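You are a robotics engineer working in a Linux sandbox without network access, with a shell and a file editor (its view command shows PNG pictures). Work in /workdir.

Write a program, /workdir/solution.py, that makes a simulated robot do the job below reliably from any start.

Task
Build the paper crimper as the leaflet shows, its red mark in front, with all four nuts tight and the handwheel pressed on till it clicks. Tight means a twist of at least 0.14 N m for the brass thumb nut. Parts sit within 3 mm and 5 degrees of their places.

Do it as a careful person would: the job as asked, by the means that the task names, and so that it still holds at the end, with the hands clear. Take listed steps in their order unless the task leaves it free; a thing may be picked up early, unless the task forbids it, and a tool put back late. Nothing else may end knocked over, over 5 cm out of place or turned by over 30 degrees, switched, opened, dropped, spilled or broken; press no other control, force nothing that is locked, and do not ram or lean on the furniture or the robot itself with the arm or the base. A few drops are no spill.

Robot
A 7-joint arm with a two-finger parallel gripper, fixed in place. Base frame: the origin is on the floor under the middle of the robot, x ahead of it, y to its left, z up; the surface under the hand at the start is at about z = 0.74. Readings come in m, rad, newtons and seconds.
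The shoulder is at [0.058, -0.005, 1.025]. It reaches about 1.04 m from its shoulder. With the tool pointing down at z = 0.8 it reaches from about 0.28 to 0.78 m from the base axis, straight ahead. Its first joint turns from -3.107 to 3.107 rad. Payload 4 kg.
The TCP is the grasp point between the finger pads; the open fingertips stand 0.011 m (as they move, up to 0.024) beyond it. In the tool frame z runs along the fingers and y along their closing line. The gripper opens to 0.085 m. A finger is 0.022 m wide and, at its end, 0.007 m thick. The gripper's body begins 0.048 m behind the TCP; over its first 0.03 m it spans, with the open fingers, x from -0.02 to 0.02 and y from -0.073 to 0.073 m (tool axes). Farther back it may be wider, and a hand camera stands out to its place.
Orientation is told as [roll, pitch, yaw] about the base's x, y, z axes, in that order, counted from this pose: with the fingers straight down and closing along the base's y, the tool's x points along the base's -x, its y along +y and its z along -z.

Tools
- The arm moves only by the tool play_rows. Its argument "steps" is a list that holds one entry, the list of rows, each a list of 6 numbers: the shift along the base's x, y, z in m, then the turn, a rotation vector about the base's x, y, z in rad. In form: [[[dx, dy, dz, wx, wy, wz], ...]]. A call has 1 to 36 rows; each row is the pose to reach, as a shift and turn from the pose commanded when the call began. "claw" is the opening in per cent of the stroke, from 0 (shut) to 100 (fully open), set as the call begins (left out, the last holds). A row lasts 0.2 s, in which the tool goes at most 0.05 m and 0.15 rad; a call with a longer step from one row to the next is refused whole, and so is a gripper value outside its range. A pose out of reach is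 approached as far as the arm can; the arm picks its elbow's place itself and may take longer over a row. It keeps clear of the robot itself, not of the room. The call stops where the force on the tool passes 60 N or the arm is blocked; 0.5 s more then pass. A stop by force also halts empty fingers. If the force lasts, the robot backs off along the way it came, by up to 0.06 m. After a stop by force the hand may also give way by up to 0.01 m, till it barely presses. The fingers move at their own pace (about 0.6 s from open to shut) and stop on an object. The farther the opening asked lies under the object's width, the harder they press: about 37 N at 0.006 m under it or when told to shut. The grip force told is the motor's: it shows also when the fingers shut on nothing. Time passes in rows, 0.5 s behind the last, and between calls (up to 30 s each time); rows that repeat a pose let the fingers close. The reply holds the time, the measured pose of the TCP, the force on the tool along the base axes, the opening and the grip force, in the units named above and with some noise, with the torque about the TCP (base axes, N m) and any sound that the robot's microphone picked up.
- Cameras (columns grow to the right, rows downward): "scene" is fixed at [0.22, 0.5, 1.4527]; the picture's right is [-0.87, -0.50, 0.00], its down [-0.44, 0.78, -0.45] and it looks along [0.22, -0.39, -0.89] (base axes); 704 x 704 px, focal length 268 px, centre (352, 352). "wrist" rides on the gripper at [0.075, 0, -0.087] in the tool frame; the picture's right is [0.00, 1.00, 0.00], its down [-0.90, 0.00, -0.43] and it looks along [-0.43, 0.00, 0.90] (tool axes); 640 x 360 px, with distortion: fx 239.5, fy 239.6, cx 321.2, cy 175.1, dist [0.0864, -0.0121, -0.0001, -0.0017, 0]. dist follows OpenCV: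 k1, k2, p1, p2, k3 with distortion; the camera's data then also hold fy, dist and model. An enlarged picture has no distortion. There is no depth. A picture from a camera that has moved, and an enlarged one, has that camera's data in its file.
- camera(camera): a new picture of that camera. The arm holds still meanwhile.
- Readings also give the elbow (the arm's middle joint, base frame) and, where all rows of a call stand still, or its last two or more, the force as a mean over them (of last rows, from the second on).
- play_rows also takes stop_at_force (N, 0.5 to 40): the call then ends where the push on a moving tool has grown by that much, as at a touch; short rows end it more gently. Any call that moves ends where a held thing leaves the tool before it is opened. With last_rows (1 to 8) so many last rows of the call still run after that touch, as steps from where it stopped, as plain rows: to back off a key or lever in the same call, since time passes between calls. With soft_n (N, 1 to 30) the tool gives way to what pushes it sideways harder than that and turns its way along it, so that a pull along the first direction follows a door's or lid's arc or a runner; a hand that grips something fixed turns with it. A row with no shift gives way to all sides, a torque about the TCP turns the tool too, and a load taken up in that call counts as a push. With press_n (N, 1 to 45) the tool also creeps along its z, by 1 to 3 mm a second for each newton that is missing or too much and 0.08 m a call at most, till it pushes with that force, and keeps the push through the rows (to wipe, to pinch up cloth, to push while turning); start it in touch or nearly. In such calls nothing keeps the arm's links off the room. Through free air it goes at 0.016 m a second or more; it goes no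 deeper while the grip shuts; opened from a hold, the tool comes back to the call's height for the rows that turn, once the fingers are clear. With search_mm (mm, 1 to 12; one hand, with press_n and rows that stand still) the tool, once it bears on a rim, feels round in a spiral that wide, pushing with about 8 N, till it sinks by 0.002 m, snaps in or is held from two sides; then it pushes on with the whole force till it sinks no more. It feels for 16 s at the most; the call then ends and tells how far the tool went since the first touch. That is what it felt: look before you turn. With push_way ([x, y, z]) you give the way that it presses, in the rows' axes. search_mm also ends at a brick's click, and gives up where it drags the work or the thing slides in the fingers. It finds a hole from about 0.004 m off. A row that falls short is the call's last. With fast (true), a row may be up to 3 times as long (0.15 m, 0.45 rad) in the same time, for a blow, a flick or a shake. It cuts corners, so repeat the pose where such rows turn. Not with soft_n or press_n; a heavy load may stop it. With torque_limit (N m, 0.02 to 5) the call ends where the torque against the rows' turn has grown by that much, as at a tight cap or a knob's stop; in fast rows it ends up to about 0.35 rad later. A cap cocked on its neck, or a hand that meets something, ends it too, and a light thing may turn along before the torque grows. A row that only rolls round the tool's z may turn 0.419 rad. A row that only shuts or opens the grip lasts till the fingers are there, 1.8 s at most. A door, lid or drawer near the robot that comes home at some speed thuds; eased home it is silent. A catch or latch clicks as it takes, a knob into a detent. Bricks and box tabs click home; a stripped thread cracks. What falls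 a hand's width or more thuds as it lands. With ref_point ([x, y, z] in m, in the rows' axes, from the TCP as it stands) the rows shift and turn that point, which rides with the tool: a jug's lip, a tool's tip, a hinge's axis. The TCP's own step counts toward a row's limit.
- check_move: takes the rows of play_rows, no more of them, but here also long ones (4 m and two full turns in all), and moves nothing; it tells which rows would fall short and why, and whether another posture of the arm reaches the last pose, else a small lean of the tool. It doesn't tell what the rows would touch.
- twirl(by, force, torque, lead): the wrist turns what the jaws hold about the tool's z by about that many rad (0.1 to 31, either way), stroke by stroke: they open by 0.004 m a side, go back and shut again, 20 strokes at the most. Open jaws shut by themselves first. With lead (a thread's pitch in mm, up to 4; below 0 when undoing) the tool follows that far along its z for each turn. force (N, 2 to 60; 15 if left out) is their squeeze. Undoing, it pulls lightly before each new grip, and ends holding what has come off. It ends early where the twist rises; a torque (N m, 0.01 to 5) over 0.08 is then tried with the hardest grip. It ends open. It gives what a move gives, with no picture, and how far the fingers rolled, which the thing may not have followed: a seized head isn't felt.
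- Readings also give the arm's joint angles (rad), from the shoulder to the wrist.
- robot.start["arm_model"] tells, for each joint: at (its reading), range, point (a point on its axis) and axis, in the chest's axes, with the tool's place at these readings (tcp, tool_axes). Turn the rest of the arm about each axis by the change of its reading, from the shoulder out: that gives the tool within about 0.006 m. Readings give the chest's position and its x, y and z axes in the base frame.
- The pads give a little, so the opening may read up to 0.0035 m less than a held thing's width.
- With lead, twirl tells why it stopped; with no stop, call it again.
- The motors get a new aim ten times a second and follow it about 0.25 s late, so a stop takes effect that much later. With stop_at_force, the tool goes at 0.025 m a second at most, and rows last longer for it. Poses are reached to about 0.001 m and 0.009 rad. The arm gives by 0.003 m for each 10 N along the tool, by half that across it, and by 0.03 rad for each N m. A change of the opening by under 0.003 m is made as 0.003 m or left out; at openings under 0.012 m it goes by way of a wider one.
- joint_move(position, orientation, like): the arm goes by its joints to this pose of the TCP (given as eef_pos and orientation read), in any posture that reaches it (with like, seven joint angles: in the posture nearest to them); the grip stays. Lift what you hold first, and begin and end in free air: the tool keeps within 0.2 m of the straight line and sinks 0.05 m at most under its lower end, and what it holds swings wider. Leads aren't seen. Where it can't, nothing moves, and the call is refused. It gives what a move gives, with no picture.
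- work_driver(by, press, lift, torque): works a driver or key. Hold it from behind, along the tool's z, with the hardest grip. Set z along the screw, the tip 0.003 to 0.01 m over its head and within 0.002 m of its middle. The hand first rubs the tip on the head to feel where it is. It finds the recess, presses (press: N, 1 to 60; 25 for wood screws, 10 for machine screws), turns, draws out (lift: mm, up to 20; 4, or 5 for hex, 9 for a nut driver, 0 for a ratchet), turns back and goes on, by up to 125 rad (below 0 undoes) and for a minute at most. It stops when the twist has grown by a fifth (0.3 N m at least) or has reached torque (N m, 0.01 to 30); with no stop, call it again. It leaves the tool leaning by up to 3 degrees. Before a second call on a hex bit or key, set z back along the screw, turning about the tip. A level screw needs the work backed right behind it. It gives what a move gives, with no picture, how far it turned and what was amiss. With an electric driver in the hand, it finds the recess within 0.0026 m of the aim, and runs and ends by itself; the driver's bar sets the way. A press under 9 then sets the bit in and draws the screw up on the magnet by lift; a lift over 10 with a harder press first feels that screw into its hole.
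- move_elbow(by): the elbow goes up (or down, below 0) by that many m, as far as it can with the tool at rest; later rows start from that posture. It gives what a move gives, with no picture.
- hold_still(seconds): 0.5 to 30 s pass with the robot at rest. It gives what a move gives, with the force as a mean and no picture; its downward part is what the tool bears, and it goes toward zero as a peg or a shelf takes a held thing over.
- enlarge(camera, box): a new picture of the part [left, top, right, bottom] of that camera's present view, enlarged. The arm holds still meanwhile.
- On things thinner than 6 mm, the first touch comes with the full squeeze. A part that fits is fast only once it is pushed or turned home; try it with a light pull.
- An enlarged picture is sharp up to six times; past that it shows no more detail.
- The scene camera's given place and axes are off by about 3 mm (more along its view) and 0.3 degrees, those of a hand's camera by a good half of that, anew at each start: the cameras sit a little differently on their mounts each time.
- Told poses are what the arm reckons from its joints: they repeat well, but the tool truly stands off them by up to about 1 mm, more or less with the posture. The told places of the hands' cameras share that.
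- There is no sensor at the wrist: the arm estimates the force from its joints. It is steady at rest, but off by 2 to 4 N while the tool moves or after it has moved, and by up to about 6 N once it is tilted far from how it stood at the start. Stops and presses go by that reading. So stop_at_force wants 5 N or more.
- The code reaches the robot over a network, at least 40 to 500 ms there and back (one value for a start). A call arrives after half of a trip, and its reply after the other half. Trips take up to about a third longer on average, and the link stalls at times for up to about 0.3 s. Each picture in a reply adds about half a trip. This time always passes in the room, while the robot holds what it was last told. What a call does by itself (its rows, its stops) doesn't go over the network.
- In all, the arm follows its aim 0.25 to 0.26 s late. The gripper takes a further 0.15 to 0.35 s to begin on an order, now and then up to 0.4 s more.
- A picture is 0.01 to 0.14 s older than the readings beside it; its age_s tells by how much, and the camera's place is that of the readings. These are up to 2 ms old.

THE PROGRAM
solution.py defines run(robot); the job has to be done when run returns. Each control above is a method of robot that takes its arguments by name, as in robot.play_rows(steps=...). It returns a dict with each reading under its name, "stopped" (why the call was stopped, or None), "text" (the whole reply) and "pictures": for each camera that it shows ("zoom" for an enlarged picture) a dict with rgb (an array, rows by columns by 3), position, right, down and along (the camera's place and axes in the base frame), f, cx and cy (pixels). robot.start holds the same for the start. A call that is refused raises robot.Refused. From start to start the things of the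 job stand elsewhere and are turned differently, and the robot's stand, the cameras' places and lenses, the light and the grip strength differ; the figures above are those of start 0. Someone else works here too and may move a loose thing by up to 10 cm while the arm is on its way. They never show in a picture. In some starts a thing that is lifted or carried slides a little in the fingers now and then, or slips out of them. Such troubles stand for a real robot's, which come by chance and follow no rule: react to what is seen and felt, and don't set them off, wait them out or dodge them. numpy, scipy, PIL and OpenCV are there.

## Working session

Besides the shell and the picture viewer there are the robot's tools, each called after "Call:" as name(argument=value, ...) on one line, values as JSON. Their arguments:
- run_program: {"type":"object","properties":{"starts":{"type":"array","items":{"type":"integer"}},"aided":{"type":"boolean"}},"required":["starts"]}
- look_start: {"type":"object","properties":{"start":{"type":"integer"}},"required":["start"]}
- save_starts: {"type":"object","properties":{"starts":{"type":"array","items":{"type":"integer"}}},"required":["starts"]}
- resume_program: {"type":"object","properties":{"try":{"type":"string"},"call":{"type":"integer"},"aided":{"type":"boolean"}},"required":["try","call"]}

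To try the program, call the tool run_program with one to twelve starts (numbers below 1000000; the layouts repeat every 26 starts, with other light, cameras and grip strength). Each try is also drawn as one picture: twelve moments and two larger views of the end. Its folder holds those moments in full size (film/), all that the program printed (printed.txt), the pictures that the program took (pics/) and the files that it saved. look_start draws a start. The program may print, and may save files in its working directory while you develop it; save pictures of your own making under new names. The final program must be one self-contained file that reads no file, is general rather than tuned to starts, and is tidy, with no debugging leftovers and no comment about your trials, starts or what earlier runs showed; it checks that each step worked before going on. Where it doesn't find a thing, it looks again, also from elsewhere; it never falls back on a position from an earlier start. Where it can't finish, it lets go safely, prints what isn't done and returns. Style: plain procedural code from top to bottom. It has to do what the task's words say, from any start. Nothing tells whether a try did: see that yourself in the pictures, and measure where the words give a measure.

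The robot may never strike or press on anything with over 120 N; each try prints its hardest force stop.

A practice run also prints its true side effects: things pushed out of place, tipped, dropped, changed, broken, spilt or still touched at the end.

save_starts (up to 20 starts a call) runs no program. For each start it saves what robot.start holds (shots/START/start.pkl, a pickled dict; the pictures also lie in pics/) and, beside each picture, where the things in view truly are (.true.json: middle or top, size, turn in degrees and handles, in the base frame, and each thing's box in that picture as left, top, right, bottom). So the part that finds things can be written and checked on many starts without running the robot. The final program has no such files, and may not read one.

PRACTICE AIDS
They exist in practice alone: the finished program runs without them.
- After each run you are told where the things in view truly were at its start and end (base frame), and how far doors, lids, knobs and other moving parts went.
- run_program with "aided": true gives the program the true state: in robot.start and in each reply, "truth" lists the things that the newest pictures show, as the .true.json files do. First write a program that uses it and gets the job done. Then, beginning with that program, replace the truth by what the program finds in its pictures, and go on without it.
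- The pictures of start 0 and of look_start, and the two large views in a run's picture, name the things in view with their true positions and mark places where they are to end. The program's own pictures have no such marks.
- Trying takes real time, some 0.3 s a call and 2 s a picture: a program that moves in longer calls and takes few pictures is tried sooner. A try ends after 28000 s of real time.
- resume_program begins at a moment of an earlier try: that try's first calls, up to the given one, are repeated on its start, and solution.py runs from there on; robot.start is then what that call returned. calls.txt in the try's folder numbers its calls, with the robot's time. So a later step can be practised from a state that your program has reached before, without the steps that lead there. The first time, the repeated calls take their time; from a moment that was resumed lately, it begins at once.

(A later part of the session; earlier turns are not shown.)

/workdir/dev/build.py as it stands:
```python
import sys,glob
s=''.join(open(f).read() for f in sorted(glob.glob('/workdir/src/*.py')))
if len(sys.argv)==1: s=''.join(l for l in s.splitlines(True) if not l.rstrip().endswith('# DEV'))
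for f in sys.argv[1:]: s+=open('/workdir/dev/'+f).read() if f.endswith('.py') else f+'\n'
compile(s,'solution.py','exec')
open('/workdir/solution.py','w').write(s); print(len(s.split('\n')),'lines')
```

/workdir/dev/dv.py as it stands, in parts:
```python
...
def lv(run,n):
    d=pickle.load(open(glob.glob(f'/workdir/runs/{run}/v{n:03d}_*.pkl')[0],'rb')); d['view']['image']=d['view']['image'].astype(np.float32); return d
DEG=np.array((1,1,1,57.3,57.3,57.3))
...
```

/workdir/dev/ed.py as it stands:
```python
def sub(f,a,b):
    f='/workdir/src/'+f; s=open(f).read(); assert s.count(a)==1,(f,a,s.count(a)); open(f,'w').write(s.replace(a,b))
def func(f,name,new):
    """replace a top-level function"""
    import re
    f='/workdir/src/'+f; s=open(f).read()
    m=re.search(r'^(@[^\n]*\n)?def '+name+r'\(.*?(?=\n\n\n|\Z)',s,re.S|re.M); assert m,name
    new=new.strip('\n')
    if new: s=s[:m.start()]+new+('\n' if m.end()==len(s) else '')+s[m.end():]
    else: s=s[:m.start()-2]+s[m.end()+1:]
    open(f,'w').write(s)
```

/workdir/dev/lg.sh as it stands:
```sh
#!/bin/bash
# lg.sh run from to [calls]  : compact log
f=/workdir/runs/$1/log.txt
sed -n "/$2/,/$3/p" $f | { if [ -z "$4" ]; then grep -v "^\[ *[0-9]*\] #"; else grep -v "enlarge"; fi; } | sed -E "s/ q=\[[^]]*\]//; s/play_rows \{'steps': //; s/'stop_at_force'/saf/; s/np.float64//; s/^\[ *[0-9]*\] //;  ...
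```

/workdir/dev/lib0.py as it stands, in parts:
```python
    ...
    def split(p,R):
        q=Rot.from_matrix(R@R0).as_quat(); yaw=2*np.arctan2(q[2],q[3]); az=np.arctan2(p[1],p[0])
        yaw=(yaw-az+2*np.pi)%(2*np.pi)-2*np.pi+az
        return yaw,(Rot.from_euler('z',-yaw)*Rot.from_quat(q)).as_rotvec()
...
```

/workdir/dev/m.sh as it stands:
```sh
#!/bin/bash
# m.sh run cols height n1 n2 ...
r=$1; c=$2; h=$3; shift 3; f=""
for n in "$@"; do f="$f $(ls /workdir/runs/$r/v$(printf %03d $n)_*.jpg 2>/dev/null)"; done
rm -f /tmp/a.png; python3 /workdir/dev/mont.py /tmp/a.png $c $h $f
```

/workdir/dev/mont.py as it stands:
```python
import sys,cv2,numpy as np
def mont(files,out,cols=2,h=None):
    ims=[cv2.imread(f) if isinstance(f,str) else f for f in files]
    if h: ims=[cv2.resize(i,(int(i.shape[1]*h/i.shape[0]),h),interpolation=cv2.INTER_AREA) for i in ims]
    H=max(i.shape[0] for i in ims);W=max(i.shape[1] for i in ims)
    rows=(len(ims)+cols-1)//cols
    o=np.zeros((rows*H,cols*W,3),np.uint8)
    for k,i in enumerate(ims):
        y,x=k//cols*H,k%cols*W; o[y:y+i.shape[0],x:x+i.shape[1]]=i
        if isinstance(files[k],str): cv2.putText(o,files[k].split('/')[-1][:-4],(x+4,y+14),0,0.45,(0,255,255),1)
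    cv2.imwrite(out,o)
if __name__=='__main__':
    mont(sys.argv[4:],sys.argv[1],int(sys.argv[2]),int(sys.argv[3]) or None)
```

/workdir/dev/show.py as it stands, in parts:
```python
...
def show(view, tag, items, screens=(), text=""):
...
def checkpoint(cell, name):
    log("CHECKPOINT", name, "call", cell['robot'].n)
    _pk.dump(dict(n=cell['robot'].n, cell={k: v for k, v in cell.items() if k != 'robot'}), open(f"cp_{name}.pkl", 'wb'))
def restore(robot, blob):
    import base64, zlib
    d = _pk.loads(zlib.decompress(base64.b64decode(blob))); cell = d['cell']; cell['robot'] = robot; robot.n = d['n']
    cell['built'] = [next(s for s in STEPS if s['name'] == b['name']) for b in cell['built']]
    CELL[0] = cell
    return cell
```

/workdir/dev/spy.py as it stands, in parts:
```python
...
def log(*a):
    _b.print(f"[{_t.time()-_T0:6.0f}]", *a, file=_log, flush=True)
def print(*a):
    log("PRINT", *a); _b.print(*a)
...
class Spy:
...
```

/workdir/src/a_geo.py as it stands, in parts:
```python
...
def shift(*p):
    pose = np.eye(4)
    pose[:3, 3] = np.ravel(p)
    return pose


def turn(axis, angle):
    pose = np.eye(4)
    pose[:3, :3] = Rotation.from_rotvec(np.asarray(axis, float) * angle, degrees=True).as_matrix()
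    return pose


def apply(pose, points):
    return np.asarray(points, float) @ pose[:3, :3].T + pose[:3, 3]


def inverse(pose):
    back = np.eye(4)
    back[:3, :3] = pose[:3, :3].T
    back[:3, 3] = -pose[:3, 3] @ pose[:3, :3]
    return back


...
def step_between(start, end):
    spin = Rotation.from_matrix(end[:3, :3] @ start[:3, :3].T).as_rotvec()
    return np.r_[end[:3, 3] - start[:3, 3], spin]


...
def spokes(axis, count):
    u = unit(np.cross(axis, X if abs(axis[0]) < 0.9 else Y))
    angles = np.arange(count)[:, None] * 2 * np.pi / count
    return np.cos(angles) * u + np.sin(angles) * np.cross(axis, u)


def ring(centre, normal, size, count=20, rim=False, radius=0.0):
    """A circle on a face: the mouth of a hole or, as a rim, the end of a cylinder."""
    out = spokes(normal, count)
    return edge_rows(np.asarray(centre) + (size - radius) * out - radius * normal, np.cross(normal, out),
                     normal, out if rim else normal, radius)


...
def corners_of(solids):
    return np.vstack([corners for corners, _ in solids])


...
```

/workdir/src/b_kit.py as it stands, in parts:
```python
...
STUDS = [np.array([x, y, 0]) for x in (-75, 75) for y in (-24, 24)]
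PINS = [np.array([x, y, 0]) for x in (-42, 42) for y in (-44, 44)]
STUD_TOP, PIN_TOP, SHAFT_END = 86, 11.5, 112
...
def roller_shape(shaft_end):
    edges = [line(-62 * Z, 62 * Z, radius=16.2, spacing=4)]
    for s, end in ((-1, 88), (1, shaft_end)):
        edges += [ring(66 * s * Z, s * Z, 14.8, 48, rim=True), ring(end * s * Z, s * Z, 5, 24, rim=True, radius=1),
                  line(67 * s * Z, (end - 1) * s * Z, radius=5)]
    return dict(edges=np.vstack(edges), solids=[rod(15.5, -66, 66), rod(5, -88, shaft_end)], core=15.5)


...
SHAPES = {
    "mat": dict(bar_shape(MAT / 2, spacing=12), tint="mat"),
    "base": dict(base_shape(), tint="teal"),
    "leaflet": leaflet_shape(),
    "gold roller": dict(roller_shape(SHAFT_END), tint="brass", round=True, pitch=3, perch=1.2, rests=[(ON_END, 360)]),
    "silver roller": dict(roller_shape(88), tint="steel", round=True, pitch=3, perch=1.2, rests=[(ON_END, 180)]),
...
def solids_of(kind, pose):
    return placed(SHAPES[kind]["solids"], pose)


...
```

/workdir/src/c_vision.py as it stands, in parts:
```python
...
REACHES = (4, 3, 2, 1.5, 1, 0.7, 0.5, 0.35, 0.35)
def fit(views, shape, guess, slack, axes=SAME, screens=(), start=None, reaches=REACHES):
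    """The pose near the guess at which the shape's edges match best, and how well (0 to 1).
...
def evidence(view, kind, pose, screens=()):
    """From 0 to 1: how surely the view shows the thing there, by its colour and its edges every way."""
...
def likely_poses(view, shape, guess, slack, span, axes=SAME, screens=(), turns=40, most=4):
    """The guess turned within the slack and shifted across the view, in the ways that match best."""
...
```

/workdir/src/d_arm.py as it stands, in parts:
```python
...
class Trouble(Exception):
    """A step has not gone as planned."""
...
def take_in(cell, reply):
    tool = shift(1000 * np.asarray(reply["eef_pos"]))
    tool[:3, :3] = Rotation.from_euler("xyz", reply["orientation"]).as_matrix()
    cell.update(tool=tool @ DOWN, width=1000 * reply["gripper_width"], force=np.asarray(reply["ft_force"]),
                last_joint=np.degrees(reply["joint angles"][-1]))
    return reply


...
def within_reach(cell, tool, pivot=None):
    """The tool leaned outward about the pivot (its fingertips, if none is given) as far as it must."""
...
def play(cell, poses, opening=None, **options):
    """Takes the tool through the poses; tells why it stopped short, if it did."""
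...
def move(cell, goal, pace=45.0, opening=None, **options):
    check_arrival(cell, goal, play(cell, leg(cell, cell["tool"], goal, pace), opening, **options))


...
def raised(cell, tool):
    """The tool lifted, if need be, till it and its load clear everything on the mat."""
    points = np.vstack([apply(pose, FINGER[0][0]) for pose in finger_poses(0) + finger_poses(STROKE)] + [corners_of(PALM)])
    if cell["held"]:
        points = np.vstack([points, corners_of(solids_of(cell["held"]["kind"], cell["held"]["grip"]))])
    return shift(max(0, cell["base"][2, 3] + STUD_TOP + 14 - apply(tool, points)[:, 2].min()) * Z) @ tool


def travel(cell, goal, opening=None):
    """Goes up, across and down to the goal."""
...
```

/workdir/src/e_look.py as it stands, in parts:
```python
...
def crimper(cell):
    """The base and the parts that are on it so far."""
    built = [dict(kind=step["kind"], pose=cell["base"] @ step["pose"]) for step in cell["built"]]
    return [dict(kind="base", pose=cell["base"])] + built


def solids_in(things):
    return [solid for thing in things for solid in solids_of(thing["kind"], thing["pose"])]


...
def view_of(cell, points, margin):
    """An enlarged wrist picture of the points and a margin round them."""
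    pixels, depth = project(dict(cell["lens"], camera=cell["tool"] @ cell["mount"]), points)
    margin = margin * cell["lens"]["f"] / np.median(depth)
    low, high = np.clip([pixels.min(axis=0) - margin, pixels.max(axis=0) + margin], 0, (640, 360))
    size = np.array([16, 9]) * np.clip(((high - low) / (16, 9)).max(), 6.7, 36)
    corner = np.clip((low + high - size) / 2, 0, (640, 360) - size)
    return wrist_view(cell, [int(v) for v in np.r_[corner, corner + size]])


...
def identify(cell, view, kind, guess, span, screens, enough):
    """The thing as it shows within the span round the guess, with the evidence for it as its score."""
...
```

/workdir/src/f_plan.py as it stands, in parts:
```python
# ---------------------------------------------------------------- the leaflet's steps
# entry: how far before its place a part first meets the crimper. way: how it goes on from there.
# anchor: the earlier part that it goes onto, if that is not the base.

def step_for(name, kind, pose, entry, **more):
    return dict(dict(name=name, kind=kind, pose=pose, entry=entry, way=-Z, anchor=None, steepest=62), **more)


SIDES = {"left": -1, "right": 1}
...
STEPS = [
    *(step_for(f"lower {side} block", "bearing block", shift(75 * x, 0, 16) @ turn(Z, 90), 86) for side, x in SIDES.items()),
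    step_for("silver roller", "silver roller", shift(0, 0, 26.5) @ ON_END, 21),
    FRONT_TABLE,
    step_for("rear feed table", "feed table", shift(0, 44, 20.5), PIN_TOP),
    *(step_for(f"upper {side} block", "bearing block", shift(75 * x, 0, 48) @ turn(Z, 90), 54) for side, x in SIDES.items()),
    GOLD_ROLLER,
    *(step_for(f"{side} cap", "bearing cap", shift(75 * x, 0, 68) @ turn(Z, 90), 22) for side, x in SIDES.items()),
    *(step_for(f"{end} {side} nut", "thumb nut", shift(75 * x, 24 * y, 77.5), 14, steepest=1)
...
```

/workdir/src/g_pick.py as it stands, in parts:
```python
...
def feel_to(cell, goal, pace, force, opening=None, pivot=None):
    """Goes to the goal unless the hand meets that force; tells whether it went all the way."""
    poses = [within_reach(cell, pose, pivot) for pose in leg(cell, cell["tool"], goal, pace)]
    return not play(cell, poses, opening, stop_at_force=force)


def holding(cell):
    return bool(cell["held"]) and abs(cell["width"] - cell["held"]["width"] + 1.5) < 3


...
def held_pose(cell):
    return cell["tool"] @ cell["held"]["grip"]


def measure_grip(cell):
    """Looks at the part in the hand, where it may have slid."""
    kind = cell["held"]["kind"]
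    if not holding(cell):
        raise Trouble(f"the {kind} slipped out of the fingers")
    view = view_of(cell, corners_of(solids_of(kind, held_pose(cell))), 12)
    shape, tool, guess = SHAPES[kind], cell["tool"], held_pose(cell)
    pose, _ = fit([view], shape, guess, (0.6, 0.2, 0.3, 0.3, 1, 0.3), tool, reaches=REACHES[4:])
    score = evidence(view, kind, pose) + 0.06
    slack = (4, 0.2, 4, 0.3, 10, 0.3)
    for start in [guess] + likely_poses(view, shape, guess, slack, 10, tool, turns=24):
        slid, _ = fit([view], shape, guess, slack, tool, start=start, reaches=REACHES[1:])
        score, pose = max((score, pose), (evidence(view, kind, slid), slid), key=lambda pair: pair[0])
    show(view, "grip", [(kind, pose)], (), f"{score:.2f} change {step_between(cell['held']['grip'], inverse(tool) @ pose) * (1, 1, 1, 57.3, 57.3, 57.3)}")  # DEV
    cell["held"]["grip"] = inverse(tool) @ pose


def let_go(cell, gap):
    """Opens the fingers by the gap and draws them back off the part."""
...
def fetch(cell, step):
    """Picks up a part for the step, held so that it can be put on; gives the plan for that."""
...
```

View /tmp/a.png

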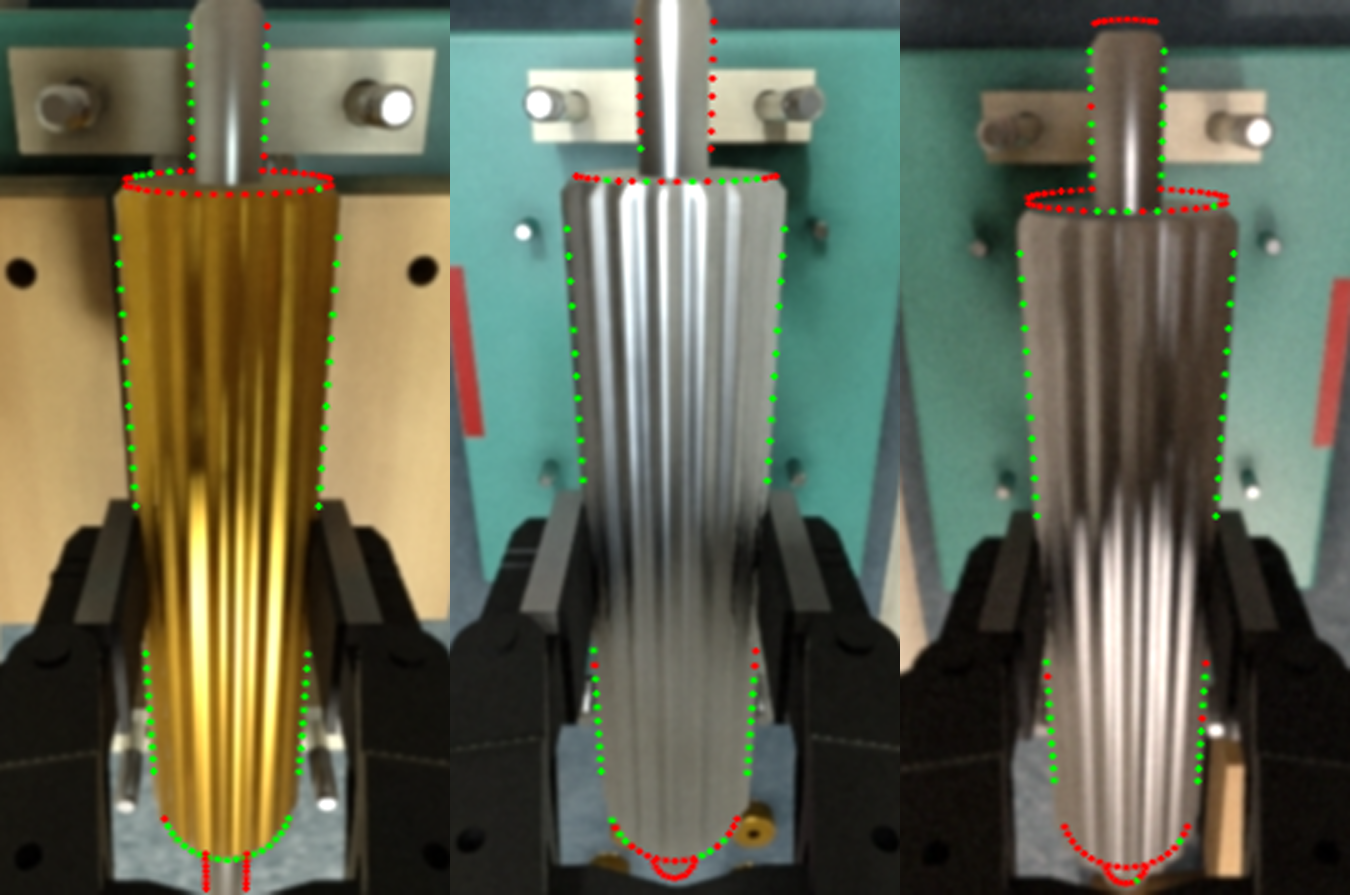

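```bash
cd /workdir && python3 - <<'EOF'
exec(open('dev/ed.py').read())
sub('b_kit.py','ring(66 * s * Z, s * Z, 14.8, 48, rim=True)','ring(66 * s * Z, s * Z, 15.5, 48, rim=True, radius=1.5)')
sub('e_look.py','low, high = np.clip([pixels.min(axis=0) - margin, pixels.max(axis=0) + margin], 0, (640, 360))','low, high = np.clip([pixels.min(axis=0) - margin, pixels.max(axis=0) + margin], 0, (640, 320))')
EOF
python3 /tmp/t13.py
cat > /tmp/t16.py <<'EOF'
exec(open('dev/dv.py').read())
for run in ('009_start0','009_start1','009_start3','009_start6'):
  for f in sorted(glob.glob(f'runs/{run}/v*_look.pkl')):
    d=lv(run,int(f.split('/')[-1][1:4])); v=d['view']; k,p=d['items'][0]
    if 'roller' not in k: continue
    t=identify(d['cell'],v,k,p,6,d['screens'],0.7)
    print(run,f[-13:-9],k,round(t['score'],2),apply(inverse(p),t['pose'][:3,3]),t['pose'][:3,3],(step_between(p,t['pose'])*DEG)[3:])
EOF
python3 /tmp/t16.py
```

```text
009_start0 v013 was [ 0.4  -0.06 14.96] prior [-0.33  0.   15.4 ] kept [ 0.28 -0.01 15.39] 0.56 0.51 0.75 slid [ 0.25 15.39] 0.66 0.65 [ 0.37 15.57] 0.62 0.56 [ 0.25 15.34] 0.65 0.65 
009_start0 v015 was [ 0.5  -0.14 14.72] prior [ 0.4  -0.06 14.96] kept [ 0.31 -0.09 15.03] 0.72 0.68 0.7 slid [ 0.28 15.41] 0.74 0.69 [ 0.63 14.29] 0.71 0.63 [ 0.63 14.48] 0.71 0.62 
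009_start0 v046 was [ 0.75  0.04 16.4 ] prior [ 0.55  0.   15.82] kept [ 0.54 -0.03 16.  ] 0.64 0.57 1.0 slid [ 0.46 16.72] 0.73 0.71 [ 4.87 16.65] 0.77 0.75 [ 4.85 16.41] 0.77 0.74 
009_start0 v048 was [ 0.75 -0.04 16.49] prior [ 0.75  0.04 16.4 ] kept [ 0.52 -0.   16.45] 0.74 0.73 1.0 slid [ 0.48 16.72] 0.74 0.73 [ 3.73 17.  ] 0.74 0.72 [ 0.49 16.32] 0.74 0.73 
009_start1 v013 was [ 0.27  0.03 15.03] prior [ 0.16  0.   15.68] kept [ 0.15 -0.02 15.67] 0.68 0.48 0.6 slid [ 0.15 14.97] 0.68 0.5 [ 0.15 14.9 ] 0.67 0.5 [-1.13 14.77] 0.56 0.33 
009_start1 v015 was [ 0.31 -0.01 14.73] prior [ 0.27  0.03 15.03] kept [ 0.2   0.04 15.08] 0.71 0.55 0.58 slid [ 0.19 15.15] 0.71 0.55 [ 2.75 15.21] 0.66 0.45 [ 0.19 15.1 ] 0.71 0.55 
009_start3 v015 was [-0.81 -0.01 12.39] prior [-0.58  0.   16.16] kept [-0.74 -0.02 16.16] 0.65 0.42 0.5 slid [-0.59 16.18] 0.65 0.46 [-0.19 13.98] 0.69 0.48 [-0.75 15.79] 0.67 0.43 
009_start3 v017 was [-0.87  0.05 12.44] prior [-0.81 -0.01 12.39] kept [-0.44  0.01 12.39] 0.72 0.51 0.53 slid [-0.41 12.6 ] 0.72 0.51 [-0.41 12.6 ] 0.72 0.51 [-0.37 13.18] 0.72 0.52 
009_start3 v019 was [-0.48  0.05 12.56] prior [-0.87  0.05 12.44] kept [-0.54  0.09 12.47] 0.68 0.49 0.53 slid [-0.5  13.04] 0.71 0.51 [-0.5  12.96] 0.71 0.51 [ 0.34 15.1 ] 0.67 0.48 
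009_start3 v021 was [-0.32  0.08 12.6 ] prior [-0.48  0.05 12.56] kept [-0.42  0.09 12.61] 0.7 0.5 0.53 slid [-0.4  13.15] 0.73 0.52 [-0.4  13.15] 0.73 0.52 [-0.42 12.73] 0.7 0.51 
009_start6 v013 was [-0.91  0.07 12.01] prior [ 0.44  0.   16.25] kept [ 0.55  0.01 16.29] 0.45 0.19 0.68 slid [-0.83 15.29] 0.77 0.72 [-0.83 15.27] 0.77 0.72 [-0.83 15.31] 0.76 0.72 
009_start6 v015 was [-0.73  0.06 12.3 ] prior [-0.91  0.07 12.01] kept [-0.73  0.1  12.11] 0.57 0.39 0.68 slid [-0.56 13.95] 0.73 0.68 [-0.57 13.91] 0.73 0.68 [-0.4  13.42] 0.72 0.63 
009_start6 v017 was [-0.71  0.04 12.61] prior [-0.73  0.06 12.3 ] kept [-0.46  0.1  12.35] 0.6 0.54 0.69 slid [-0.51 14.23] 0.72 0.68 [-0.32 13.77] 0.73 0.63 [-0.51 14.23] 0.72 0.68 
009_start6 v019 was [-0.75  0.05 12.81] prior [-0.71  0.04 12.61] kept [-0.45  0.1  12.66] 0.63 0.55 0.68 slid [-0.51 14.38] 0.73 0.66 [-0.35 13.9 ] 0.71 0.62 [-0.51 14.38] 0.73 0.66 
009_start0 v011 silver roller 0.6 [-0.12  0.25  0.02] [398.48 236.4  764.08] [-0.   -0.    0.09]
009_start0 v012 silver roller 0.52 [-0.    0.05  0.16] [398.38 236.49 764.1 ] [0.   0.   0.27]
009_start0 v042 gold roller 0.62 [-0.22 -0.4  -0.02] [349.88 194.59 764.12] [0.   0.   0.22]
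009_start0 v043 gold roller 0.53 [-0.11  0.11 -0.03] [349.56 194.51 764.12] [0.   0.   0.07]
009_start0 v044 gold roller 0.62 [-0.02 -0.48 -0.07] [349.7  194.53 763.97] [0.   0.   0.29]
009_start0 v045 gold roller 0.53 [-0.04 -0.14  0.1 ] [349.74 194.38 764.12] [-0.   -0.    0.14]
009_start1 v011 silver roller 0.62 [-0.29 -0.1  -0.01] [341.04 361.54 764.13] [ 0.    0.   -0.12]
009_start1 v012 silver roller 0.51 [ 0.12 -0.12  0.16] [341.04 361.78 764.  ] [-0.   -0.    0.51]
009_start3 v013 silver roller 0.6 [-0.1  -0.28 -0.01] [258.22 377.52 765.03] [-0.   -0.    0.21]
009_start3 v014 silver roller 0.39 [0.36 0.09 1.01] [258.73 377.28 764.57] [0.49 0.49 0.04]
009_start6 v011 silver roller 0.57 [ 0.02 -0.3   0.06] [364.15 270.67 763.74] [ 0.    0.   -0.08]
009_start6 v012 silver roller 0.56 [-0.22 -0.07 -0.04] [363.89 271.1  763.77] [-0.   -0.    0.08]
```

```bash
cd /workdir && python3 - <<'EOF'
exec(open('dev/ed.py').read())
func('g_pick.py','measure_grip','''
def measure_grip(cell):
    """Looks at the part in the hand; that it has slid is believed the less readily the further."""
    kind = cell["held"]["kind"]
    if not holding(cell):
        raise Trouble(f"the {kind} slipped out of the fingers")
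    view = view_of(cell, corners_of(solids_of(kind, held_pose(cell))), 12)
    shape, tool, guess, slack = SHAPES[kind], cell["tool"], held_pose(cell), (3, 0.2, 3, 0.3, 10, 0.3)
    poses = [fit([view], shape, guess, (0.6, 0.2, 0.3, 0.3, 1, 0.3), tool, reaches=REACHES[4:])[0]]
    for start in [guess] + likely_poses(view, shape, guess, slack, 10, tool, turns=24):
        poses.append(fit([view], shape, guess, slack, tool, start=start, reaches=REACHES[1:])[0])
    slides = [np.linalg.norm(step_between(guess, pose) * (1, 1, 1, 20, 20, 20)) for pose in poses]
    scores = [evidence(view, kind, pose) - 0.07 * np.sqrt(min(slide, 5)) for pose, slide in zip(poses, slides)]
    pose = poses[np.argmax(scores)]
    show(view, "grip", [(kind, pose)], (), f"{max(scores):.2f} #{np.argmax(scores)} change {step_between(cell['held']['grip'], inverse(tool) @ pose) * (1, 1, 1, 57.3, 57.3, 57.3)}")  # DEV
    cell["held"]["grip"] = inverse(tool) @ pose
''')
sub('f_plan.py','''# entry: how far before its place a part first meets the crimper. way: how it goes on from there.
# anchor: the earlier part that it goes onto, if that is not the base.''','''# entry: how far before its place a part first meets the crimper. way: how it goes on from there.
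# catch: over what distance it may then catch. anchor: the part that it goes onto, if not the base.''')
sub('f_plan.py','way=-Z, anchor=None, steepest=62)','way=-Z, catch=5, anchor=None, steepest=62)')
sub('f_plan.py','turn(Z, 90), 86) for side, x in SIDES.items()),','turn(Z, 90), 86, catch=18)\n      for side, x in SIDES.items()),')
sub('f_plan.py','turn(Z, 90), 54) for side, x in SIDES.items()),','turn(Z, 90), 54, catch=18)\n      for side, x in SIDES.items()),')
sub('f_plan.py','turn(Z, 90), 22) for side, x in SIDES.items()),','turn(Z, 90), 22, catch=18)\n      for side, x in SIDES.items()),')
EOF
cat > src/h_put.py <<'EOF'


# ---------------------------------------------------------------- putting parts on
# A seat is the pose on the base that the held part is to take.

def tool_for(cell, step, seat, left):
    """The tool's pose when the held part has so far left to go to its seat."""
    return cell["base"] @ shift(-left * step["way"]) @ seat @ inverse(cell["held"]["grip"])


def left_to_go(cell, step, seat):
    return (seat - inverse(cell["base"]) @ held_pose(cell))[:3, 3] @ step["way"]


def bring(cell, step, seat, left, pace, force):
    goal = tool_for(cell, step, seat, left)
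    return feel_to(cell, goal, pace, force, pivot=(goal @ cell["held"]["grip"])[:3, 3])


def measure_seat(cell, step, seat):
    """Looks past the held part at what it goes onto; gives the seat as that shows it."""
    above = raised(cell, tool_for(cell, step, seat, step["entry"] + 10))
    inward = np.copysign(60, above[:3, 1] @ (cell["base"] - above)[:3, 3])
    travel(cell, within_reach(cell, raised(cell, above @ shift(-45, inward, 0))))
    anchor, spot = step["anchor"], seat[:3, 3] - step["entry"] * step["way"]
    posts = [foot + height * Z for feet, height in ((STUDS, STUD_TOP), (PINS, PIN_TOP)) for foot in feet]
    posts = sorted(posts, key=lambda post: np.linalg.norm(post - spot))[:4]
    view = view_of(cell, apply(cell["base"], posts + [spot, spot * (1, 1, 0)]), 14)
    held, parts = solids_of(cell["held"]["kind"], held_pose(cell)), crimper(cell)
    screens = held + solids_in(parts[1:])
    base, match = fit([view], SHAPES["base"], cell["base"], (0.7, 0.7, 0.4, 0.01, 0.01, 0.2), screens=screens, reaches=REACHES[2:])
    show(view, "base", [("base", base)], screens, f"{match:.2f} change {step_between(cell['base'], base) * (1, 1, 1, 57.3, 57.3, 57.3)}")  # DEV
    if match < 0.25:
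        raise Trouble("the base is not where it was")
    cell["base"] = base
    if not anchor:
        return seat
    view = view_of(cell, apply(base, [spot - 12 * Z]), 30)
    screens = held + solids_in(part for part, built in zip(parts[1:], cell["built"]) if built is not anchor)
    pose, match = fit([view], SHAPES[anchor["kind"]], base @ anchor["pose"], (0.5, 0.5, 0.05, 0.01, 0.01, 0.2), screens=screens, reaches=REACHES[3:])
    show(view, "anchor", [(anchor["kind"], pose)], screens, f"{match:.2f} change {step_between(base @ anchor['pose'], pose) * (1, 1, 1, 57.3, 57.3, 57.3)}")  # DEV
    return shift(apply(inverse(base) @ pose @ inverse(anchor["pose"]), step["pose"][:3, 3]) - seat[:3, 3]) @ seat


def line_up(cell, step, seat):
    """Brings the held part to just before where it meets the crimper."""
    entry = step["entry"]
    travel(cell, within_reach(cell, raised(cell, tool_for(cell, step, seat, entry + 10))))
    measure_grip(cell)
    if np.linalg.norm((tool_for(cell, step, seat, entry + 10) - cell["tool"])[:3, 3]) > 12:
        if not bring(cell, step, seat, entry + 10, 5, 10):
            raise Trouble(f"something is in the way of the {step['name']}")
        measure_grip(cell)
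    for left in (entry + 5, entry + 1.5):
        bring(cell, step, seat, left, 2, 8)
    log("lined up", (inverse(cell["base"]) @ held_pose(cell) - seat)[:3, 3])  # DEV


def wiggle(cell, step, seat):
    """Circles with a part that has caught, pressing it on a little more each turn."""
    way = cell["base"][:3, :3] @ step["way"]
    start = tool_for(cell, step, seat, left_to_go(cell, step, seat))
    poses = [shift(growth * (1.8 * spoke + 2.0 * way)) @ start
             for growth, spoke in zip(np.linspace(0.3, 1, 18), np.tile(spokes(way, 6), (3, 1)))]
    play(cell, [within_reach(cell, pose) for pose in poses + [shift(2 * way) @ start]], stop_at_force=12)


def slide_on(cell, step, seat):
    """Slides the lined-up part to its seat, slowly where it may catch; tells whether it got there."""
    free = step["entry"] - step["catch"]
    stages = [(free + 7, 1.2, 8), (free, 1, 8), (4, 4, 12), (-5, 0.8, 6)]
    for _ in range(4):
        for left, pace, force in stages:
            if left < left_to_go(cell, step, seat) - 2 and not bring(cell, step, seat, left, pace, force):
                break
        log("left", left_to_go(cell, step, seat), (inverse(cell["base"]) @ held_pose(cell) - seat)[:3, 3], cell["force"])  # DEV
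        if not holding(cell) or left_to_go(cell, step, seat) < 3.5:
            return holding(cell)
        wiggle(cell, step, seat)
    return False


def check_place(cell, step):
    seat = cell["base"] @ step["pose"]
    view = view_of(cell, corners_of(solids_of(step["kind"], seat)), 10)
    screens = solids_in(crimper(cell))
    pose, match = fit([view], SHAPES[step["kind"]], seat, (1, 1, 1, 1, 1, 1), screens=screens, reaches=REACHES[3:])
    score = evidence(view, step["kind"], pose, screens)
    show(view, "check", [(step["kind"], pose)], screens, f"{score:.2f} {match:.2f} off {step_between(seat, pose) * (1, 1, 1, 57.3, 57.3, 57.3)}")  # DEV


def put_on(cell, step, plan):
    seat = inverse(cell["base"]) @ plan["goal"]
    for _ in range(3):
        seat = measure_seat(cell, step, seat)
        line_up(cell, step, seat)
        if step["kind"] in ("thumb nut", "handwheel"):
            return experiment(cell, step, seat)
        if slide_on(cell, step, seat):
            break
        bring(cell, step, seat, step["entry"] + 10, 4, 25)
    else:
        raise Trouble(f"the {step['name']} did not go on")
    let_go(cell, plan["release"])
    move(cell, within_reach(cell, raised(cell, shift(15 * Z) @ cell["tool"])), 20)
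    check_place(cell, step)
    cell["built"].append(step)
EOF
cat > dev/blob.py <<'EOF'
import sys,base64,zlib
print("BLOB=%r"%base64.b64encode(zlib.compress(open(f'/workdir/runs/{sys.argv[1]}/cp_{sys.argv[2]}.pkl','rb').read())).decode())
EOF
cat > dev/e7.py <<'EOF'
def twirl(cell,**kw):
    r=take_in(cell,cell['robot'].twirl(**kw)); return r
def experiment(cell,step,seat):
    checkpoint(cell,'lined'); log('seat',seat.tolist())
    bring(cell,step,seat,step['entry']-8,0.6,5)
    log('left',left_to_go(cell,step,seat))
    checkpoint(cell,'touch')
    view=view_of(cell,corners_of(solids_of('thumb nut',held_pose(cell))),14); show(view,'nut',[('thumb nut',held_pose(cell))])
    twirl(cell,by=6.3,lead=1,force=15,torque=0.2)
    log(cell['robot'].last['text']); log('left',left_to_go(cell,step,seat))
    view=view_of(cell,corners_of(solids_of('thumb nut',held_pose(cell))),14); show(view,'nut',[('thumb nut',held_pose(cell))])
    twirl(cell,by=12.6,lead=1,force=15,torque=0.2)
    log('left',left_to_go(cell,step,seat))
    view=view_of(cell,corners_of(solids_of('thumb nut',held_pose(cell))),14); show(view,'nut',[('thumb nut',held_pose(cell))])
    checkpoint(cell,'end')
def run(robot):
    robot=Spy(robot)
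    try:
        cell=restore(robot,BLOB)
        step=STEPS[10]
        put_on(cell,step,fetch(cell,step))
    except Exception:
        log(_tb.format_exc()); print(_tb.format_exc()[-300:])
EOF
python3 dev/build.py spy.py show.py "$(python3 dev/blob.py 009_start0 10)" e7.py; grep CHECKPOINT runs/009_start0/log.txt | tail -1; tail -2 runs/009_start0/calls.txt
```

```text
1480 lines
[   679] CHECKPOINT 10 call 255
254 444.5 s play_rows
255 444.6 s enlarge
```

Call:
resume_program(try="009_start0", call=255)

```text
start 0: the program ran to its end; ended at 564 s after 21 calls; force stops 0; side effects: none; picture: runs/011_start0/film.png
truly, at the start (base frame, m): crimper base middle [0.51, 0.336, 0.798], turned 145.0 degrees; bearing block middle [0.146, 0.441, 0.764], turned -162.0 degrees; bearing block middle [0.283, 0.604, 0.764], turned -102.0 degrees; bearing block middle [0.339, 0.53, 0.764], turned -45.0 degrees; bearing block middle [0.226, 0.533, 0.764], turned 138.0 degrees; silver fluted roller middle [0.399, 0.236, 0.765], turned 45.0 degrees; gold fluted roller middle [0.358, 0.186, 0.765], turned 45.0 degrees; feed table middle [0.289, 0.438, 0.768], turned -45.0 degrees; paper guide peg middle [0.494, 0.121, 0.761], turned 48.0 degrees; bearing cap middle [0.561, 0.179, 0.752], turned -65.0 degrees; feed table middle [0.231, 0.333, 0.768], turned 63.0 degrees; paper guide peg middle [0.545, 0.052, 0.761], turned -92.0 degrees; bearing cap middle [0.8, 0.149, 0.751], turned 134.0 degrees; brass thumb nut middle [0.692, 0.176, 0.753], turned -45.0 degrees; brass thumb nut middle [0.728, 0.141, 0.753], turned -45.0 degrees; brass thumb nut middle [0.634, 0.131, 0.753], turned -5.0 degrees
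truly, at the end (base frame, m): crimper base middle [0.51, 0.336, 0.798], turned 145.0 degrees; bearing block middle [0.571, 0.293, 0.778], turned 145.0 degrees; bearing block middle [0.448, 0.378, 0.778], turned -35.0 degrees; bearing block middle [0.572, 0.292, 0.81], turned -35.0 degrees; bearing block middle [0.448, 0.379, 0.81], turned 145.0 degrees; silver fluted roller middle [0.509, 0.336, 0.788], turned 55.0 degrees; gold fluted roller middle [0.5, 0.343, 0.82], turned -125.0 degrees; feed table middle [0.535, 0.373, 0.782], turned 145.0 degrees; bearing cap middle [0.448, 0.379, 0.83], turned -34.0 degrees; feed table middle [0.484, 0.3, 0.782], turned -35.0 degrees; paper guide peg middle [0.545, 0.052, 0.761], turned -92.0 degrees; bearing cap middle [0.572, 0.293, 0.83], turned 145.0 degrees; brass thumb nut middle [0.692, 0.176, 0.753], turned -45.0 degrees; brass thumb nut middle [0.728, 0.141, 0.753], turned -45.0 degrees; brass thumb nut middle [0.634, 0.131, 0.753], turned -5.0 degrees; brass thumb nut middle [0.585, 0.313, 0.842], turned 23.0 degrees
```

```bash
cd /workdir; grep -o "^\[ *[0-9]*\] #2[67][0-9] [a-z_]*" runs/011_start0/log.txt | tr '\n' ' '; W=330 dev/lg.sh 011_start0 "v001" "XXXX" 1;  dev/m.sh 011_start0 3 358 1 2 3 4 5 6 7
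```

```text
[   672] #260 play_rows [   673] #261 play_rows [   674] #262 play_rows [   679] #263 play_rows [   683] #264 play_rows [   689] #265 play_rows [   691] #266 enlarge [   694] #267 play_rows [   695] #268 enlarge [   698] #269 play_rows [   700] #270 play_rows [   713] #271 play_rows [   715] #272 enlarge [   815] #273 twirl [   817] #274 enlarge [   988] #275 twirl [   989] #276 enlarge v001 look [685.25 98.64 752.72] rpy [0. -0. -49.5] 0.80 moved [-0.5 -0.41 0. ]
plan {'width': 22, 'cost': (4.93), 'gap': 14, 'release': 8, 'direct': True}
#258 '13 rows to [33.8 4.3 -84.5 3.5 9.6 -57.3]', 'claw': 42.35} -> t=453.2 p=[685.9 98.8 803.8] o=[0.1 0.3 130.6] F=[-1.1, 0.0, -0.5] M=[0.08, -0.26, 0.03] w=36.5 g=0.1 
v002 look [685.36 98.53 752.72] rpy [-0. -0. -47.2] 0.77 moved [0.11 -0.11 -0. ]
#260 '4 rows to [0. -0.2 -16.6 0.3 0.1 -0.1]', saf: 10} -> t=454.8 p=[685.7 98.5 786.7] o=[0. -0.2 130.6] F=[-0.2, 0.5, 0.3] M=[0.1, -0.13, 0.16] w=36.5 g=0.1 
#261 '3 rows to [-0.3 0. -8.2 -0.1 -0.1 -0.1]', saf: 10} -> t=456.0 p=[685.8 98.3 778.4] o=[0. -0.2 130.6] F=[-1.7, 0.3, 0.1] M=[0.02, -0.29, 0.18] w=36.5 g=0.1 
#262 '2 rows to [-0.4 0.2 -3.9 -0.1 -0.1 -0.1]', saf: 10} -> t=457.0 p=[685.2 98.2 775.3] o=[0. 0.3 130.6] F=[-0.7, -0.1, -0.2] M=[0.07, -0.1, 0.12] w=36.5 g=0.0 
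#263 '1 rows to [0. 0. 0. 0. 0. 0.]', 'claw': 16.47} -> t=458.9 p=[685. 98.7 774.8] o=[0. 0.3 130.6] F=[-0.9, -0.3, -0.2] M=[0.16, -0.12, 0.14] w=21.1 g=36.3 ['mean force: [-0.77, -0.33, -0.18]']
#264 '4 rows to [0. 0. 15. 0. 0. 0.]', saf: 20} -> t=460.3 p=[684.8 98.5 790. ] o=[0. 0.3 130.6] F=[-1.2, -0.2, -1.0] M=[0.12, -0.24, -0.19] w=21.1 g=36.0 
#265 '16 rows to [-166.1 249.8 99.8 0. -0. 75. ]'} -> t=464.1 p=[519. 348.3 889.7] o=[-0.2 0.3 -154.6] F=[-0.6, -1.6, -0.3] M=[0.21, -0.24, -0.11] w=21.1 g=36.2 ['mean force: [-0.74, -1.16, -0.24]']
v003 base [509.41 336.34 761.74] rpy [-0. 0. 145.5] 0.63 change [-0.33 0.03 -0.16 0. -0. 0.02]
#267 '6 rows to [66.4 -34.4 0. -0.2 -0.1 0.3]'} -> t=466.1 p=[585.2 313.6 889.9] o=[0.1 -0.1 -154.4] F=[-0.2, -0.6, -0.2] M=[0.14, 0.07, -0.12] w=21.1 g=35.7 ['mean force: [-0.04, -0.71, -0.19]']
v004 grip [585.22 313.59 868.27] rpy [-0.1 0.6 25.4] 0.65 #1 change [0.68 -0.07 -0.98 0. -0.27 0. ]
#269 '6 rows to [-0.6 -0.1 -10. 0.4 -0.5 0.1]', saf: 8} -> t=468.2 p=[584.5 313.5 879.3] o=[0.1 0.9 -154.4] F=[0.2, -0.7, -0.9] M=[0.21, -0.03, 0.06] w=21.1 g=35.7 
#270 '2 rows to [-0.2 -0.2 -3. -0. 0.3 0.1]', saf: 8} -> t=469.2 p=[584.8 313.9 876.5] o=[0.1 0.4 -154.4] F=[0.4, -0.7, -0.5] M=[0.08, 0.01, 0.04] w=21.1 g=35.6 
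lined up [-0.12 -0.68 15.66]
CHECKPOINT lined call 270
seat [[-0.49, 0.86, 2.71e-20, -74.99], [-0.86, -0.49, 4.48e-20, -23.99], [-4.92e-20, 2.45e-21, 0.99, 77.49], [0.0, 0.0, 0.0, 1.0]]
#271 '17 rows to [-0.5 -0.6 -9.7 0.2 -0.1 0.1]', saf: 5} -> t=473.4 p=[584.9 313. 866.7] o=[-0.3 0.8 -154. ] F=[-0.7, -0.7, 0.0] M=[0.01, -0.2, -0.03] w=21.1 g=35.8 stopped in row 17: the force on the tool changed by as much as was asked; the commanded pose now lies on the row's line, as far along as the tool got ["stopped in ro
left 5.86
CHECKPOINT touch call 271
v005 nut [584.92 313.34 844.96] rpy [0.3 -0.3 25.9] 
#273 twirl {'by': 6.3, 'lead': 1, 'force': 15, 'torque': 0.2} -> t=505.4 p=[585.5 313.3 866.4] o=[-0.8 0.6 -155. ] F=[-0.8, -0.9, -0.7] M=[0.17, -0.25, -0.12] w=32.0 g=0.1 ['mean force: [-0.81, -0.82, -0.65]', 'fingers rolled: 6.30', 'strokes: 4']
clock: 505.4
eef_pos: [0.58, 0.31, 0.86]
orientation: [-0.01, 0.01, -2.70]
ft_force: [-0.8, -0.9, -0.7]
mean force: [-0.81, -0.82, -0.65]
moment: [0.17, -0.25, -0.12]
gripper_width: 0.03
grasp_force: 0.1
joint angles: [0.40, 0.88, -0.27, 1.10, 0.21, 1.16, -0.23]
elbow: [0.36, 0.12, 1.29]
chest position: [-0.00, 0.00, 1.02]
chest axes: [[1.0, 0.0, 0.0], [0.0, 1.0, 0.0], [0.0, 0.0, 1.0]]
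fingers rolled: 6.30
strokes: 4
left 5.56
v006 nut [585.53 313.68 844.67] rpy [0.8 -0.1 24.8] 
#275 twirl {'by': 12.6, 'lead': 1, 'force': 15, 'torque': 0.2} -> t=563.7 p=[585. 313. 865.7] o=[-1. 0.7 -157.3] F=[-1.4, 0.0, 0.4] M=[0.11, -0.22, -0.19] w=32.0 g=0.1 ['mean force: [-1.27, -0.17, 0.35]', 'fingers rolled: 12.60', 'strokes: 6']
left 4.86
v007 nut [585.23 313.58 843.8 ] rpy [1. -0.2 22.6] 
CHECKPOINT end call 276
```

View /tmp/a.png

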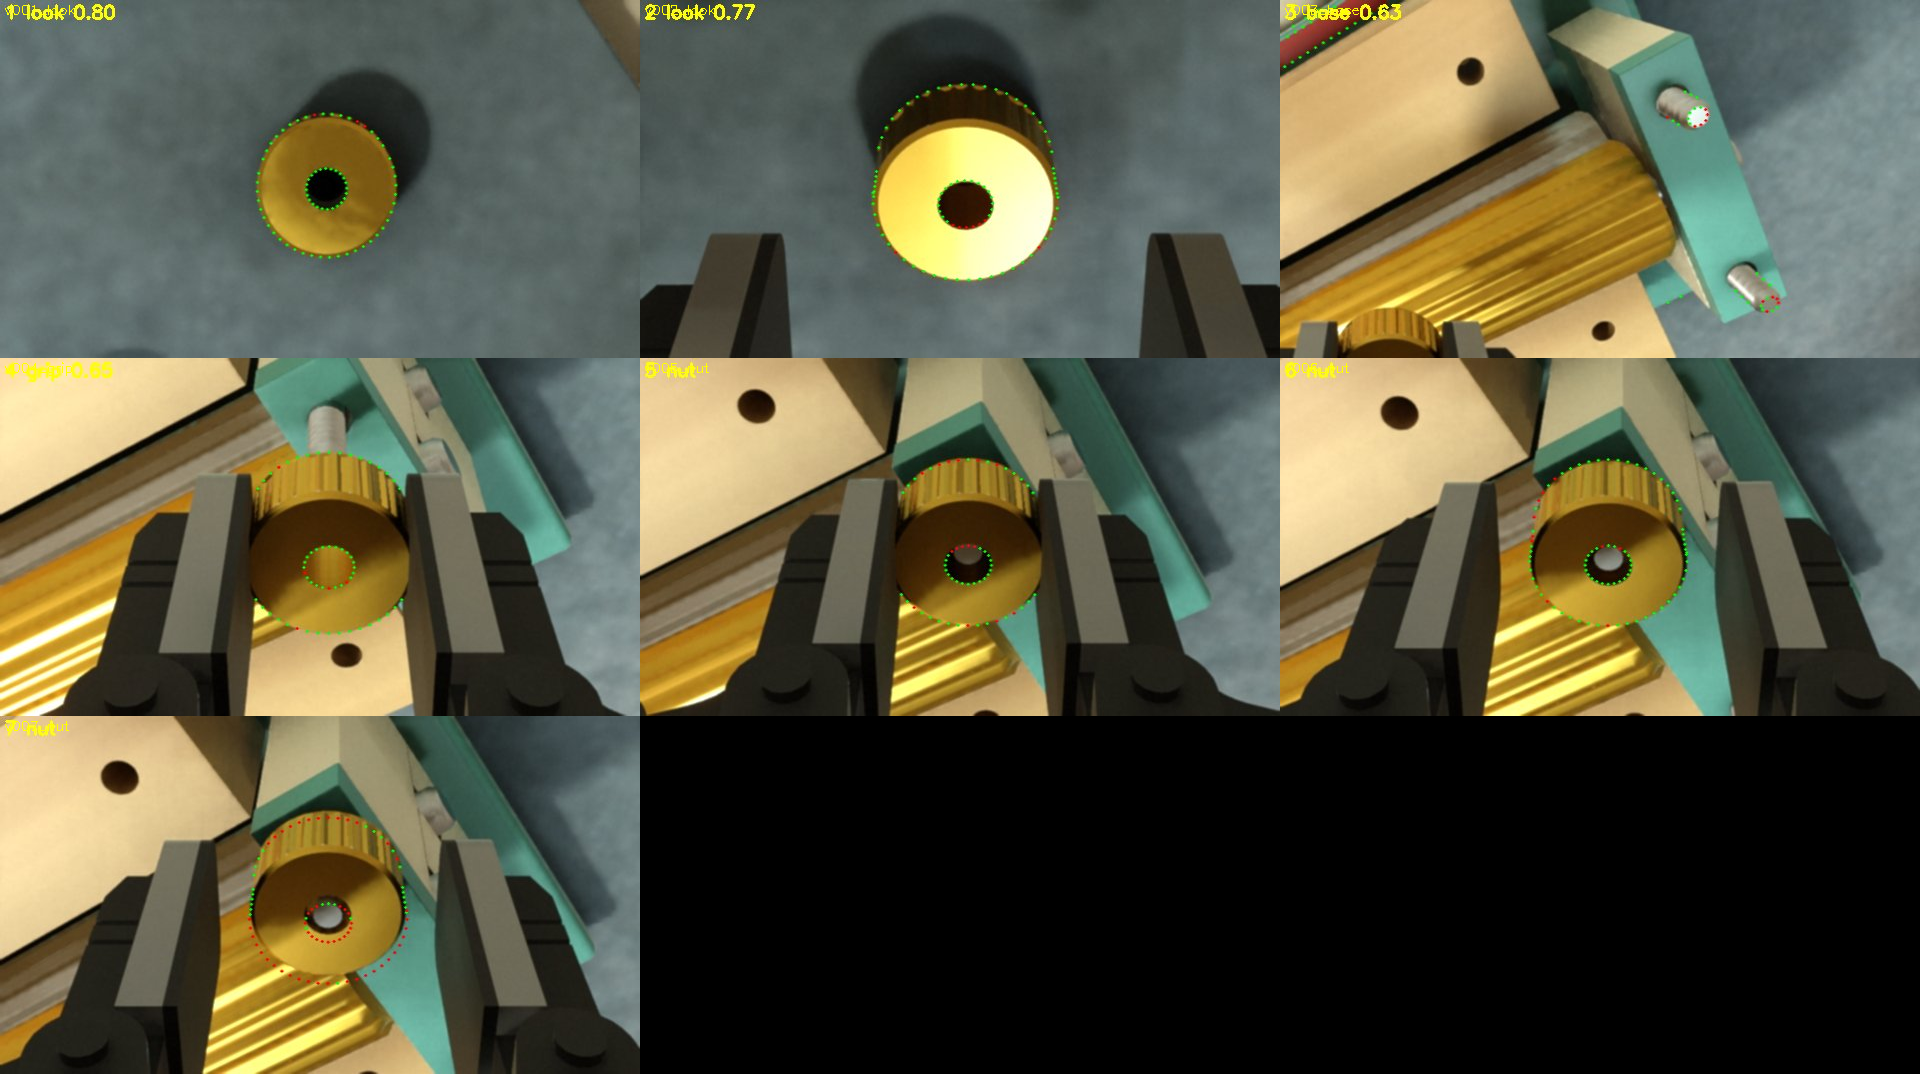

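```bash
cd /workdir && cat > dev/e8.py <<'EOF'
def twirl(cell,**kw):
    r=take_in(cell,cell['robot'].twirl(**kw)); return r
def experiment(cell,step,seat):
    cell['seat']=seat
    checkpoint(cell,'wheel')
    for left,force in ((10,8),(6,8),(3,10),(1,12),(-1,14),(-3,16),(-5,20),(-7,25)):
        ok=bring(cell,step,seat,left,0.6,force)
        log('left',left_to_go(cell,step,seat),ok,cell['force']@cell['base'][:3,:3])
    view=view_of(cell,corners_of(solids_of('handwheel',held_pose(cell))),30); show(view,'wheel',[('handwheel',held_pose(cell)),('base',cell['base'])])
def run(robot):
    robot=Spy(robot)
    try:
        cell=restore(robot,BLOB)
        step=STEPS[10]
        twirl(cell,by=31,lead=1,force=15,torque=0.2)
        log(robot.last['text'])
        cell['held']=None
        feel_to(cell,cell['tool']@shift(-28*Z),5,15)
        move(cell, within_reach(cell, raised(cell, shift(15 * Z) @ cell["tool"])), 20)
        check_place(cell,step); cell['built'].append(step)
        checkpoint(cell,11)
        step=STEPS[14]
        put_on(cell,step,fetch(cell,step))
    except Exception:
        log(_tb.format_exc()); print(_tb.format_exc()[-300:])
EOF
python3 dev/build.py spy.py show.py "$(python3 dev/blob.py 011_start0 end)" e8.py; tail -2 runs/011_start0/calls.txt; head -3 runs/011_start0/calls.txt
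```

```text
1482 lines
275 563.7 s twirl
276 563.8 s enlarge
1 0.1 s camera
2 7.0 s play_rows
3 7.0 s enlarge
```

Call:
resume_program(try="011_start0", call=276)

```text
start 0: the program ran to its end; ended at 679 s after 31 calls; force stops 0; side effects: crimper wheel is still touched; picture: runs/012_start0/film.png
truly, at the start (base frame, m): crimper base middle [0.51, 0.336, 0.798], turned 145.0 degrees; bearing block middle [0.146, 0.441, 0.764], turned -162.0 degrees; bearing block middle [0.283, 0.604, 0.764], turned -102.0 degrees; bearing block middle [0.339, 0.53, 0.764], turned -45.0 degrees; bearing block middle [0.226, 0.533, 0.764], turned 138.0 degrees; silver fluted roller middle [0.399, 0.236, 0.765], turned 45.0 degrees; gold fluted roller middle [0.358, 0.186, 0.765], turned 45.0 degrees; feed table middle [0.289, 0.438, 0.768], turned -45.0 degrees; paper guide peg middle [0.494, 0.121, 0.761], turned 48.0 degrees; bearing cap middle [0.561, 0.179, 0.752], turned -65.0 degrees; feed table middle [0.231, 0.333, 0.768], turned 63.0 degrees; paper guide peg middle [0.545, 0.052, 0.761], turned -92.0 degrees; bearing cap middle [0.8, 0.149, 0.751], turned 134.0 degrees; brass thumb nut middle [0.692, 0.176, 0.753], turned -45.0 degrees; brass thumb nut middle [0.728, 0.141, 0.753], turned -45.0 degrees; brass thumb nut middle [0.634, 0.131, 0.753], turned -5.0 degrees
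truly, at the end (base frame, m): crimper base middle [0.51, 0.336, 0.798], turned 145.0 degrees; bearing block middle [0.448, 0.378, 0.778], turned -35.0 degrees; bearing block middle [0.448, 0.379, 0.81], turned 145.0 degrees; gold fluted roller middle [0.502, 0.342, 0.82], turned -126.0 degrees; feed table middle [0.535, 0.373, 0.782], turned 145.0 degrees; bearing cap middle [0.448, 0.379, 0.83], turned -34.0 degrees; feed table middle [0.485, 0.3, 0.782], turned -35.0 degrees; pink handwheel middle [0.424, 0.396, 0.821], turned -127.0 degrees; crimper project board middle [0.445, 0.282, 0.752], turned -45.0 degrees; crimper leaflet middle [0.669, 0.529, 0.873], turned -45.0 degrees
```

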